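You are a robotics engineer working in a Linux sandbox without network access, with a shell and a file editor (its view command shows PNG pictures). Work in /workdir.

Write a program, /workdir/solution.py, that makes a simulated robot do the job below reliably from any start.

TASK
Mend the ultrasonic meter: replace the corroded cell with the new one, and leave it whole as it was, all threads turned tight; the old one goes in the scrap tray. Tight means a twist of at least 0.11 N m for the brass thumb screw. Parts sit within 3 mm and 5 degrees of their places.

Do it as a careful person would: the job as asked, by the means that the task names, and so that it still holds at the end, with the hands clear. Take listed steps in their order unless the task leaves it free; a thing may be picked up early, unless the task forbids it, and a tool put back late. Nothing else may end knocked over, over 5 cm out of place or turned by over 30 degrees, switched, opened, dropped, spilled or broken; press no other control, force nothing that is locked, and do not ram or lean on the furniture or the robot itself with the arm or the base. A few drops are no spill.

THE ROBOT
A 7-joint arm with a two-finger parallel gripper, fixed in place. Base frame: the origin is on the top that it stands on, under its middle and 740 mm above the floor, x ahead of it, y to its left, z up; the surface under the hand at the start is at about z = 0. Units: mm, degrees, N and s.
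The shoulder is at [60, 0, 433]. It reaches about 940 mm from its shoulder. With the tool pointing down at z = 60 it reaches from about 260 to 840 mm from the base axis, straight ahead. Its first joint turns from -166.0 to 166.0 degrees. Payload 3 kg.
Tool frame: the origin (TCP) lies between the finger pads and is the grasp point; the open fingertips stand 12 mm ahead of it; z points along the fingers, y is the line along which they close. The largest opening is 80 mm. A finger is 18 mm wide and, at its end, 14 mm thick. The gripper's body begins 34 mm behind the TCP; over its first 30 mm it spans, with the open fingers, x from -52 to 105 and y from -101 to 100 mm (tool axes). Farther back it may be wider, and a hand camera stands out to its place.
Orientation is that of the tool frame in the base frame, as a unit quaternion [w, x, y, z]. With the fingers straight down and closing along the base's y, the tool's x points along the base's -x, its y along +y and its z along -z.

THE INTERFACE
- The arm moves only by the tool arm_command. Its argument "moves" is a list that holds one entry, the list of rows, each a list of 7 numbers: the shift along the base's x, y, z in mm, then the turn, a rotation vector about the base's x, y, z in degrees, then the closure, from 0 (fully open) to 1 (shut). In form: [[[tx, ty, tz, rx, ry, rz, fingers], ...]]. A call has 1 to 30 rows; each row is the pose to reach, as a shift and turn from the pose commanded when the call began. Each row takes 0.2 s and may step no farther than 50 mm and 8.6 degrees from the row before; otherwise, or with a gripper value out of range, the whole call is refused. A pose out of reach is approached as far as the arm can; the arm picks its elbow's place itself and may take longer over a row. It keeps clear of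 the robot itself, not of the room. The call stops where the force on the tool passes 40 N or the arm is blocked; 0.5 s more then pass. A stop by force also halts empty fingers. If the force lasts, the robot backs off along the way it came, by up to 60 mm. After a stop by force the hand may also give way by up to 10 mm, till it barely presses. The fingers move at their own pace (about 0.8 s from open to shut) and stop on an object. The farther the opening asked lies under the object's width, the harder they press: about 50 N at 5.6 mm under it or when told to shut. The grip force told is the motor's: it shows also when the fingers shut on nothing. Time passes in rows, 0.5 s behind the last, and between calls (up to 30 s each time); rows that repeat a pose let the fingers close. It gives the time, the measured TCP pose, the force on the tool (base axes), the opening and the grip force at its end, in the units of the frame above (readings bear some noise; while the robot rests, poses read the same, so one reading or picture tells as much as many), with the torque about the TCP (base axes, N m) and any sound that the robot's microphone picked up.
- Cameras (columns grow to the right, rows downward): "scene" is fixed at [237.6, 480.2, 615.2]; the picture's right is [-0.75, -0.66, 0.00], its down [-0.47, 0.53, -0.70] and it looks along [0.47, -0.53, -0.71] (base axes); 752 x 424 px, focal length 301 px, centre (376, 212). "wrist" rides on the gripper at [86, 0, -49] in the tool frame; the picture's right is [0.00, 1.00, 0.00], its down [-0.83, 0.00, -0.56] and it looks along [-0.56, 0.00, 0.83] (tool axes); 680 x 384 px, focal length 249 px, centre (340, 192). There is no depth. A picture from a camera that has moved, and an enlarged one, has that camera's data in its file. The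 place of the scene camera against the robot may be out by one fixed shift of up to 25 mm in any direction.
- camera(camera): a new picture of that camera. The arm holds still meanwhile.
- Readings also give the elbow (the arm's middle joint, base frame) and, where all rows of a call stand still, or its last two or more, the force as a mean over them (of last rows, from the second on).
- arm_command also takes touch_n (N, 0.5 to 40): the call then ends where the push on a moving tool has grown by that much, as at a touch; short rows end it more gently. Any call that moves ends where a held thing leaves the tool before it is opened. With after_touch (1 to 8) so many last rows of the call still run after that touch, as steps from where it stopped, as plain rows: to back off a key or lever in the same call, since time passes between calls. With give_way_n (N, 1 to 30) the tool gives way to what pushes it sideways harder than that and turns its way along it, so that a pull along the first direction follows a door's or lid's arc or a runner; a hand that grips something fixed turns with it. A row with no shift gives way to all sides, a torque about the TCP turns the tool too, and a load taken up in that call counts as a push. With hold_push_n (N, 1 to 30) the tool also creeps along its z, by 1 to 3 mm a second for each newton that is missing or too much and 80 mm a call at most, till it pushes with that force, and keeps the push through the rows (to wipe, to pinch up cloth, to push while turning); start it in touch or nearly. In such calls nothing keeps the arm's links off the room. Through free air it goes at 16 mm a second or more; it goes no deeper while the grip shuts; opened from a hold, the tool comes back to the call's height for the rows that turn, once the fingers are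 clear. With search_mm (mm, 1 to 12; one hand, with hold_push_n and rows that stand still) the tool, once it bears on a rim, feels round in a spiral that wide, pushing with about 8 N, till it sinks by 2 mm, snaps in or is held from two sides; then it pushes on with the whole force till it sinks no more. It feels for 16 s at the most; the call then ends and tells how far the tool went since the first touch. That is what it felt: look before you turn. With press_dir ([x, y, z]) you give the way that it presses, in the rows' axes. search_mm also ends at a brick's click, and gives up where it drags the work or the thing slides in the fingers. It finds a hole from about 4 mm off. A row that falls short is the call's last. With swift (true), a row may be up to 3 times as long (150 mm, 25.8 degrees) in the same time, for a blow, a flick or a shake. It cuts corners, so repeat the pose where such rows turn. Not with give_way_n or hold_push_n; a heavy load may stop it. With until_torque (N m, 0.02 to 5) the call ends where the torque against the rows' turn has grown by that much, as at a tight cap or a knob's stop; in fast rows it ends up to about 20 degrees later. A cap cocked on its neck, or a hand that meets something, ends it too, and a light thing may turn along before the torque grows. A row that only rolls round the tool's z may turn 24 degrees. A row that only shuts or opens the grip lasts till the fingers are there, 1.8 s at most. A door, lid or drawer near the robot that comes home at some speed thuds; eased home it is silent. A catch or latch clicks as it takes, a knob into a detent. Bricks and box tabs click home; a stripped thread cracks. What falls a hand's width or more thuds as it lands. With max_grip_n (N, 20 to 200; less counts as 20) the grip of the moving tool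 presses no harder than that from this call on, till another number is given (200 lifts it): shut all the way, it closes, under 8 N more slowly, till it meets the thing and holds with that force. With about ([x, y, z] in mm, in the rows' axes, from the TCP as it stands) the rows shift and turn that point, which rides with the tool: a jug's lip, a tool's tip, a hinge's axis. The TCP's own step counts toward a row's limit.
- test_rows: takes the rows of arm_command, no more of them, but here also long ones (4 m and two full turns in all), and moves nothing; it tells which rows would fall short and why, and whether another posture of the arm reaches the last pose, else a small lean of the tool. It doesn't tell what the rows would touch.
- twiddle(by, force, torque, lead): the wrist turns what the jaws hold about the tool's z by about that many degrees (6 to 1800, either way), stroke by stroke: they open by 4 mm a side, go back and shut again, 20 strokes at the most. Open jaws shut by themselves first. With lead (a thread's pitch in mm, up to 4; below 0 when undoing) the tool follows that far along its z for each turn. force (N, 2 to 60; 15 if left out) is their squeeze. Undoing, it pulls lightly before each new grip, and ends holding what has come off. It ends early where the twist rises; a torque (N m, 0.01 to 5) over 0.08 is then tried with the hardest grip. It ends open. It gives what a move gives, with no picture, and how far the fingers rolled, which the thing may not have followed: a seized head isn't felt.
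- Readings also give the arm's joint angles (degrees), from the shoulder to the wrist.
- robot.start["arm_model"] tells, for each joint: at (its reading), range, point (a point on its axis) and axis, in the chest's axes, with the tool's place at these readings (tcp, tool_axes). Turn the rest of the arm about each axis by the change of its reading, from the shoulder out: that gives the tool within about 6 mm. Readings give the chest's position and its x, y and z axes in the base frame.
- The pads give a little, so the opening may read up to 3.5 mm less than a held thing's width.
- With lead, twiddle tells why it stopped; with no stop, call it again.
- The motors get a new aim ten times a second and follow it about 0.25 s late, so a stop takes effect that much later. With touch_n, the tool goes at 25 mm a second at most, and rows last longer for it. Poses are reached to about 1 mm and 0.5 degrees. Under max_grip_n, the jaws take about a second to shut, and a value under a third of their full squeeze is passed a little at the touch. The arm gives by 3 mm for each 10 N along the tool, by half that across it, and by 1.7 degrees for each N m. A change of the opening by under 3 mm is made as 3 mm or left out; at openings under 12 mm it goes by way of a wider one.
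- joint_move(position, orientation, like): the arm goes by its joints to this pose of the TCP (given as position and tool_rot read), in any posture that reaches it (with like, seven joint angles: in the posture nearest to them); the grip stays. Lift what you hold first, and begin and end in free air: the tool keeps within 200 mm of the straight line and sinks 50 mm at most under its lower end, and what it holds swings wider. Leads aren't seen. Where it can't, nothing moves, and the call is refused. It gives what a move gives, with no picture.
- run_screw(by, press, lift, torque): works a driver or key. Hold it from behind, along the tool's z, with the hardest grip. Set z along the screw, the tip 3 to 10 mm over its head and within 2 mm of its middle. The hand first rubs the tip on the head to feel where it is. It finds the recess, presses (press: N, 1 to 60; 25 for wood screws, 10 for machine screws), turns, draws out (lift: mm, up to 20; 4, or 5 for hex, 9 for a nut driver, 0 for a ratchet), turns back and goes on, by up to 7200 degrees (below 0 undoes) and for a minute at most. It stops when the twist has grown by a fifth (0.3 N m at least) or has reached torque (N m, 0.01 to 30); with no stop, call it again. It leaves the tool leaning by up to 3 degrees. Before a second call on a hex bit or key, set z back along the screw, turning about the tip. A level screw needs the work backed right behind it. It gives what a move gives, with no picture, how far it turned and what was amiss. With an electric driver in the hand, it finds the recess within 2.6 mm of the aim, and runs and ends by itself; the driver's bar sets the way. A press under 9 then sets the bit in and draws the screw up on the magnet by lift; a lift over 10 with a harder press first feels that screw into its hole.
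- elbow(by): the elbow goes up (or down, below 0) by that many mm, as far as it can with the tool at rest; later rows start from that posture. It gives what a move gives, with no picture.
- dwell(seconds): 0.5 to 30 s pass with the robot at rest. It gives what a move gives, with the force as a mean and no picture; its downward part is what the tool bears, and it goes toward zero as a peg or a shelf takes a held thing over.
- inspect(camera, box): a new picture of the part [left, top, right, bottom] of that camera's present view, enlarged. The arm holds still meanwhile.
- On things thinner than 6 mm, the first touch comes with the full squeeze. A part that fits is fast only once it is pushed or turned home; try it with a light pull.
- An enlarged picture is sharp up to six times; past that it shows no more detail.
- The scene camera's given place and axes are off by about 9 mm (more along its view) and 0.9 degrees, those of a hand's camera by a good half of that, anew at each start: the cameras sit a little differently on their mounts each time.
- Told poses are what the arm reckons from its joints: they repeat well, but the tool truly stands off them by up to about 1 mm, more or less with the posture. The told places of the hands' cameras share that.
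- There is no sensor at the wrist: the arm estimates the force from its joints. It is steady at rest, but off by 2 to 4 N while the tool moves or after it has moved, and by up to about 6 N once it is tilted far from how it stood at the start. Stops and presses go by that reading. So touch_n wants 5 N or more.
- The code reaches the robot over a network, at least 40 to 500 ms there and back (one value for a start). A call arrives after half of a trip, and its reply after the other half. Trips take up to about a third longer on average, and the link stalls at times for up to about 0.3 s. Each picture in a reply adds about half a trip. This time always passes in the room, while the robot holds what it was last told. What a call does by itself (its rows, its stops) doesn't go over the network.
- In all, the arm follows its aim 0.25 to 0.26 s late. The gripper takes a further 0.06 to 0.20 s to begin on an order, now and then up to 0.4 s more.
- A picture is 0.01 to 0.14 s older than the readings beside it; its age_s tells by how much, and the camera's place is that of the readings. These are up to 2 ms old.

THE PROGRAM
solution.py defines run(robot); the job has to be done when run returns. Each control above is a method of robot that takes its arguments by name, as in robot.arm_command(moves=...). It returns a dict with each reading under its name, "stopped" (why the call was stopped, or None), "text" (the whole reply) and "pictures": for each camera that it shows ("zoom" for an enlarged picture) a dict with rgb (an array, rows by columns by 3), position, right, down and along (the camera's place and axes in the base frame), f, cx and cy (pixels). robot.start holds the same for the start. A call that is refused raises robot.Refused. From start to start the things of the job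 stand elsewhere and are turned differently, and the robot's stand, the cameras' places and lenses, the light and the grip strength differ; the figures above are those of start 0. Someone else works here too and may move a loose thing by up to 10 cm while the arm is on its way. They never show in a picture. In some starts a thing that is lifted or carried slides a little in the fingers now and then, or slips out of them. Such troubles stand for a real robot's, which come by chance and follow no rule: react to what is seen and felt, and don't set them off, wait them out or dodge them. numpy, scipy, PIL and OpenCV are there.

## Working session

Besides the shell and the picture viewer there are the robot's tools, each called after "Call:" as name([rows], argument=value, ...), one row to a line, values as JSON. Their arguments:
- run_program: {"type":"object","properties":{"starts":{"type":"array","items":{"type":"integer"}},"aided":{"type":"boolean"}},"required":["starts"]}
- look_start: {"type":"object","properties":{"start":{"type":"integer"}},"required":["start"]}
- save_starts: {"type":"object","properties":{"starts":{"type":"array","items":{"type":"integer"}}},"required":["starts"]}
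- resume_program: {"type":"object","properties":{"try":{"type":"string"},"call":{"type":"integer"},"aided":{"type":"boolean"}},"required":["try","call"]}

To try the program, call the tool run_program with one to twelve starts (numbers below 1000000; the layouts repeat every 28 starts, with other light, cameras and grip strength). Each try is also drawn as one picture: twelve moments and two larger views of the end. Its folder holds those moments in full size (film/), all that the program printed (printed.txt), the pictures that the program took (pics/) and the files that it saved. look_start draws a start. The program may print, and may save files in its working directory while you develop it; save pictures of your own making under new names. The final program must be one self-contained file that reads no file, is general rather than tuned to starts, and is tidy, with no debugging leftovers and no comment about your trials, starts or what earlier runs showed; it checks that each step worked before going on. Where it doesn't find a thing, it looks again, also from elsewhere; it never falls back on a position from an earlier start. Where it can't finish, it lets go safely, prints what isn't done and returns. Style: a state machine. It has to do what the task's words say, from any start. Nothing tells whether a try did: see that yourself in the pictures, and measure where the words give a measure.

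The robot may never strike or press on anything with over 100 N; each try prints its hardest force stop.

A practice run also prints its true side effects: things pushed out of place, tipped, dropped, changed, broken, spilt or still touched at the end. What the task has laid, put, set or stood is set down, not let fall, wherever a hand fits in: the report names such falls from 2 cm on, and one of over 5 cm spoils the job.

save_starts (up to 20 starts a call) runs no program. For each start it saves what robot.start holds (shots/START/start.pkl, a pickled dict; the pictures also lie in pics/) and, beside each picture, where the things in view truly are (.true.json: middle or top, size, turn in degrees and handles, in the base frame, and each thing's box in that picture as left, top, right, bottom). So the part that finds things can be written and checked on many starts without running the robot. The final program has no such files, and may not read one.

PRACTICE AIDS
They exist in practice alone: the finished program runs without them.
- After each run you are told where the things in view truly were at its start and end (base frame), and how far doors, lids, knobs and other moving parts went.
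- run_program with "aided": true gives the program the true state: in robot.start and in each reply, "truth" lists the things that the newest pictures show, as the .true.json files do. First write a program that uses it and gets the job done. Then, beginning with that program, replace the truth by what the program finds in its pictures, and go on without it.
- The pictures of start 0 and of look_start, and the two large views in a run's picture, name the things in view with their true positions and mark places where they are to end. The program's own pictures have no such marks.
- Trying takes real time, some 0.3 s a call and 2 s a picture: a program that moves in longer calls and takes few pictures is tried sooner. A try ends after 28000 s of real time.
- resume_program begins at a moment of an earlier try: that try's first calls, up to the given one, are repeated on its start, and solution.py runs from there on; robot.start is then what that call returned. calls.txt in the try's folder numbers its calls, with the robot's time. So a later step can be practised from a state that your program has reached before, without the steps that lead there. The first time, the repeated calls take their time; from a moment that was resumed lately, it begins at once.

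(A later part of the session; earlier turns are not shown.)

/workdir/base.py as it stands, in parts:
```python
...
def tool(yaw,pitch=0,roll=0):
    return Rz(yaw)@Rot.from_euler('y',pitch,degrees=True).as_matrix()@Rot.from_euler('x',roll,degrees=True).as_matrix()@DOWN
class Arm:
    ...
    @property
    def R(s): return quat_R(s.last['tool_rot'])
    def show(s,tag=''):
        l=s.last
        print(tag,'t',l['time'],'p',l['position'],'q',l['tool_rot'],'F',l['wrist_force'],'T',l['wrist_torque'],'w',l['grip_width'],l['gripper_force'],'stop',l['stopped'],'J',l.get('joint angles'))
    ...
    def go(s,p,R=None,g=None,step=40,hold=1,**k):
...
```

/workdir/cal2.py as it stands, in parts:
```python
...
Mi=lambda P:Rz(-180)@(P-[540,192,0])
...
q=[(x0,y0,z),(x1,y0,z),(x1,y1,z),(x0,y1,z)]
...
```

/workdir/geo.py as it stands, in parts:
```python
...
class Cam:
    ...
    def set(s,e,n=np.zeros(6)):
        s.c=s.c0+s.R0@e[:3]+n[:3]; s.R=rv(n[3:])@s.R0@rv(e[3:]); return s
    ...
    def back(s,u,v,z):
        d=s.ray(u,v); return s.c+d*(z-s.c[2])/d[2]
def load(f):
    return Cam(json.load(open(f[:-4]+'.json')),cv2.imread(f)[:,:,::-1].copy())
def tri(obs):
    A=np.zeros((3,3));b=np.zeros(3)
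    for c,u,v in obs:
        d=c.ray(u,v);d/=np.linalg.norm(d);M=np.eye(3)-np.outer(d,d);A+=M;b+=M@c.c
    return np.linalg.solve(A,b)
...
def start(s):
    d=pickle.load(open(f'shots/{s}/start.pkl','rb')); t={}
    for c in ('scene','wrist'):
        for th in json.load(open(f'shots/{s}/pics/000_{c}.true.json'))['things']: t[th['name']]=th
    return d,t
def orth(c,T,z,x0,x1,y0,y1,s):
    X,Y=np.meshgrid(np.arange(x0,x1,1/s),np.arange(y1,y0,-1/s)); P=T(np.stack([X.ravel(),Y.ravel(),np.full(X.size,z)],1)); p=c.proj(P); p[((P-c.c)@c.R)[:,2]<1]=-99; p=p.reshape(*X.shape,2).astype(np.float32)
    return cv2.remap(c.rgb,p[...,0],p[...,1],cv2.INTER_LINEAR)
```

View /workdir/pics/m.png

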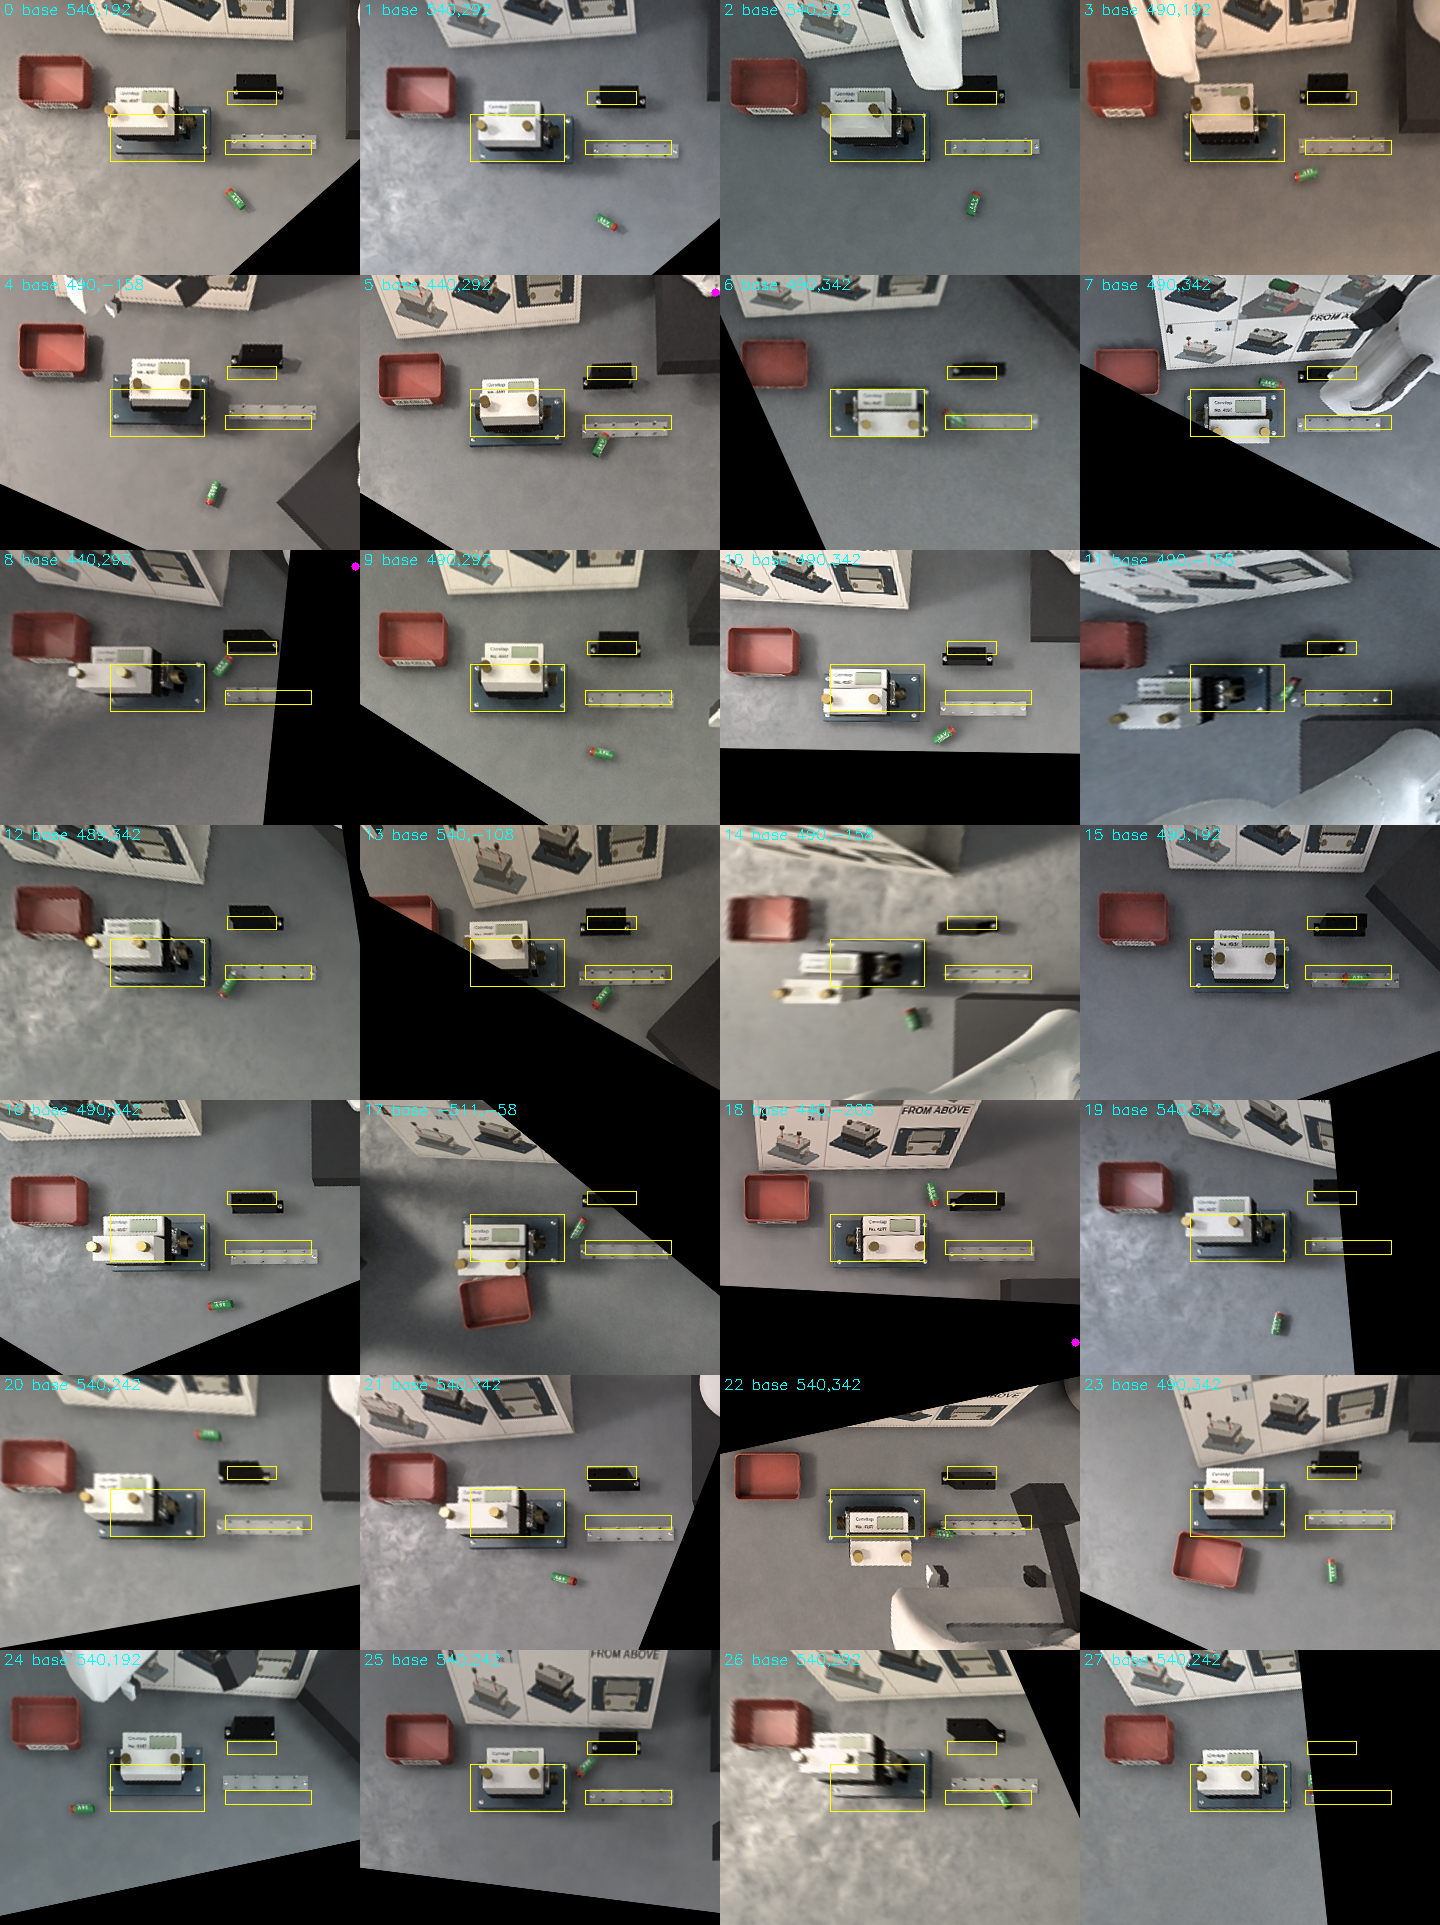

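```bash
cd /workdir
cat > ex1.py <<'E'
shots=[]
def zoom(robot,a,P,half):
    c=a.p+a.R@np.array([86,0,-49.]); r=a.R@np.array([0,1,0.]); d=a.R@np.array([-.828,0,-.561]); al=a.R@np.array([-.561,0,.828])
    v=np.array(P)-c; z=v@al; u=340+249*(v@r)/z; w=192+249*(v@d)/z; h=249*half/z
    b=[max(0,u-h*1.77),max(0,w-h),min(680,u+h*1.77),min(384,w+h)]
    res=robot.inspect(camera='wrist',box=[int(x) for x in b]); shots.append((a.last,res['pictures']['zoom']))
def run(robot):
    a=Arm(robot)
    a.go(a.p+[0,0,60])
    a.go([400,192,380],tool(90))
    a.go([340,200,60],tool(90),hold=2); a.show(); zoom(robot,a,[340,190,5],35)
    a.go([260,200,60],tool(90),hold=2); a.show(); zoom(robot,a,[260,190,5],35)
    a.go([340,230,80],tool(90,20),hold=2); a.show(); zoom(robot,a,[340,190,5],35)
    a.go([360,230,120],tool(0,0),hold=2); a.show(); zoom(robot,a,[470,170,50],70)
    a.go([400,230,300],tool(0,0),hold=2)
    sc=robot.start['pictures']['scene']; al=np.array(sc['along']); dn=np.array(sc['down']); rt=np.array(sc['right'])
    p=np.array(sc['position'])+al*480+dn*90
    # tool z along the picture's down
    for x in (al*-1,rt,al):
        R=np.column_stack([x,np.cross(dn,x),dn]); 
        a.go(p,R,g=0.65,hold=2); a.show()
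        res=robot.inspect(camera='scene',box=[220,100,530,290]); shots.append((a.last,res['pictures']['zoom']))
    pickle.dump([({k:v for k,v in l.items() if k not in('pictures',)},p) for l,p in shots],open('cal.pkl','wb'))
E
cat base.py ex1.py > solution.py
```

```text
(no output)
```

Call:
run_program(starts=[0])

```text
start 0: the program ran to its end; ended at 29 s after 17 calls; force stops 0; side effects: none; picture: runs/015_start0/film.png
truly, at the start (base frame, mm): white battery cover middle [540.0, 192.0, 92.0], turned 180.0 degrees; new cell middle [378.0, 320.0, 9.0], turned -49.0 degrees; brass thumb screw middle [584.0, 192.0, 97.0], turned -180.0 degrees; brass thumb screw middle [496.0, 192.0, 97.0], turned -180.0 degrees; scrap tray top [770.0, 70.0, 4.0], turned 0.0 degrees; leaflet middle [461.0, -140.0, 133.0], turned 178.0 degrees
truly, at the end (base frame, mm): white battery cover middle [540.0, 192.0, 92.0], turned 180.0 degrees; new cell middle [378.0, 320.0, 9.0], turned -49.0 degrees; brass thumb screw middle [496.0, 192.0, 97.0], turned -180.0 degrees; leaflet middle [461.0, -140.0, 133.0], turned 178.0 degrees
 t 7.4 p [339.2, 199.1, 59.5] q [0.0, -0.705, 0.709, 0.0] F [0.9, 0.3, -0.7] T [0.02, 0.09, 0.06] w 80.0 0.1 stop None J [34.1, 31.8, 4.9, 157.2, 16.1, -9.2, -67.4]
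 t 9.3 p [260.7, 200.2, 60.5] q [0.001, 0.708, -0.706, -0.001] F [0.3, -1.0, -0.7] T [0.31, -0.04, 0.03] w 80.0 0.0 stop None J [35.6, 32.7, 13.9, 165.3, 23.7, -18.7, -65.3]
 t 11.3 p [340.1, 230.3, 80.0] q [-0.124, -0.695, 0.698, -0.121] F [-0.6, -1.4, -0.5] T [0.17, -0.28, 0.05] w 80.0 0.0 stop None J [86.2, 34.3, -32.8, 148.0, 20.0, 20.4, -54.2]
 t 15.1 p [360.4, 229.5, 119.7] q [-0.002, -0.001, 1.0, -0.003] F [-1.0, -0.3, -0.4] T [-0.02, -0.13, -0.16] w 80.0 0.0 stop None J [82.8, 25.5, -32.3, 151.2, 61.8, 15.1, -8.1]
 t 20.8 p [419.0, 276.2, 210.0] q [-0.351, 0.378, 0.842, 0.16] F [-0.6, -0.9, 0.5] T [0.01, -0.1, -0.28] w 28.5 0.2 stop None J [141.3, -34.9, -118.8, 138.5, 18.6, 41.5, 54.6]
 t 24.6 p [418.9, 276.6, 210.2] q [-0.136, -0.326, 0.863, 0.361] F [1.4, -1.4, -0.2] T [0.13, -0.04, -0.12] w 28.5 0.0 stop None J [129.5, -52.7, -110.8, 138.8, -11.3, 40.5, -13.5]
 t 28.4 p [418.6, 275.5, 210.4] q [-0.156, 0.842, -0.377, -0.353] F [1.3, -0.6, -1.5] T [0.05, 0.06, -0.09] w 28.5 0.1 stop None J [122.1, -73.3, -106.5, 136.4, -39.5, 49.8, -83.7]
```

```bash
cd /workdir; cat > cal5.py <<'E'
from cal2 import *
D=pickle.load(open('runs/015_start0/cal.pkl','rb'))
ims=[]
for l,p in D[:4]: ims.append(p['rgb'])
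o=[]
for l,p in D[4:]:
    c=Cam(p); q=l['tool_rot']; R=Rot.from_quat([*q[1:],q[0]]).as_matrix(); t=np.array(l['position'])
    k=0 if abs(R[:,0]@c.R[:,0])>.7 else 1
    def T(P):
        Q=np.zeros_like(P); Q[:,k]=P[:,0]; Q[:,2]=-P[:,1]; return (R@Q.T).T+t
    s=1.5; im=orth(c,T,0,-150,150,-30,260,s)
    for x in range(-150,150,10):
        for y in range(-30,260,10): cv2.circle(im,(int((x+150)*s),int((260-y)*s)),0 if x%50 or y%50 else 2,(255,0,0),-1)
    cv2.putText(im,'xy'[k],(4,14),0,.6,(255,255,0),2); o.append(im)
o=np.hstack(o); o=np.pad(o,((0,0),(0,1360-o.shape[1]),(0,0)))
cv2.imwrite('pics/m.png',np.vstack([np.hstack(ims[:2]),np.hstack(ims[2:]),o])[:,:,::-1])
E
python3 cal5.py
```

```text
(no output)
```

View /workdir/pics/m.png

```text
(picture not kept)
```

```bash
cd /workdir
cat > cal6.py <<'E'
from cal2 import *
D=pickle.load(open('runs/015_start0/cal.pkl','rb'))
a,b,c,d=[Cam(p).set(e) for l,p in D[:4]]
for p,q in (((221,178),(225,537-384)),((450,180),(447,540-384)),((231,273),(226,653-384)),((439,273),(442,656-384))):
    print('peg top',Mi(tri([(a,*p),(c,*q)])).round(1))
for p,q in (((64,124),(70,503-384)),((94,255),(81,664-384))): print('corner',Mi(tri([(a,*p),(c,*q)])).round(1))
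print('dome',Mi(tri([(a,112,198),(c,109,587-384)])).round(1))
for zz in (11,12,13): print(zz,[Mi(b.back(u-680,v,zz)).round(1) for u,v in ((959,179),(1188,182),(963,272),(1171,275))],Mi(a.back(203,178,zz)).round(1),Mi(a.back(238,184,zz)).round(1))
print('foot',Mi(a.back(226,143,4)).round(1),Mi(a.back(226,143,3)).round(1),Mi(b.back(1345-680,132,3)).round(1))
# leaflet, from scene pictures + truth
for s in (0,16,18,25):
    dd,t=start(s); print(s,t.get('leaflet'))
z=load('runs/004_start0/pics/001_zoom.png'); w=load('runs/004_start0/pics/012_wrist.png').set(e)
print('foot corners',z.back(137,231,0),z.back(433,414,0),w.back(822-680,485-384,0))
A,B=z.back(137,231,0),z.back(433,414,0)
for uv in ((227,11),(607,151)):
    for zz in (255,265): print(zz,z.back(*uv,zz))
E
python3 cal6.py
```

```text
peg top [180.   12.3  12. ]
peg top [220.   12.2  11.8]
peg top [180.1  -8.7  13.7]
peg top [219.8  -9.1  12.8]
corner [150.   17.1   2.3]
corner [149.9 -14.    3.2]
dome [156.6   1.5   4.1]
11 [array([270.2,  11.5,  11. ]), array([310.7,  11.6,  11. ]), array([270.2, -10.6,  11. ]), array([310.7, -10.6,  11. ])] [176.9  11.5  11. ] [183.   10.3  11. ]
12 [array([270.3,  12.2,  12. ]), array([310.4,  12.3,  12. ]), array([270.3,  -9.7,  12. ]), array([310.4,  -9.7,  12. ])] [177.1  12.3  12. ] [183.2  11.   12. ]
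13 [array([270.4,  12.9,  13. ]), array([310.1,  13. ,  13. ]), array([270.4,  -8.8,  13. ]), array([310.1,  -8.8,  13. ])] [177.4  13.   13. ] [183.3  11.8  13. ]
foot [180.2  14.4   4. ] [180.   13.7   3. ] [339.8  17.6   3. ]
0 {'name': 'leaflet', 'centre': [461.0, -140.0, 133.0], 'size': [420.0, 193.0, 265.0], 'yaw': 178.0, 'tilt': 0, 'foot_top_z': [0.0, 265.0], 'box': [159, 0, 408, 351]}
16 {'name': 'leaflet', 'centre': [614.0, -19.0, 133.0], 'size': [420.0, 193.0, 265.0], 'yaw': -179.0, 'tilt': 0, 'foot_top_z': [0.0, 265.0], 'box': [0, 73, 278, 363]}
18 {'name': 'leaflet', 'centre': [495.0, 499.0, 133.0], 'size': [420.0, 193.0, 265.0], 'yaw': -90.0, 'tilt': 0, 'foot_top_z': [0.0, 265.0], 'box': [341, 34, 680, 325]}
25 None
foot corners [659.70948205 -68.07562493   0.        ] [240.00308727 -51.69861366   0.        ] [253.62155176 -38.94540172   0.        ]
255 [ 657.51096077 -221.71440747  255.        ]
265 [ 645.85324392 -202.22761104  265.        ]
255 [ 234.36246527 -209.11016566  255.        ]
265 [ 234.45234686 -189.97329266  265.        ]
```

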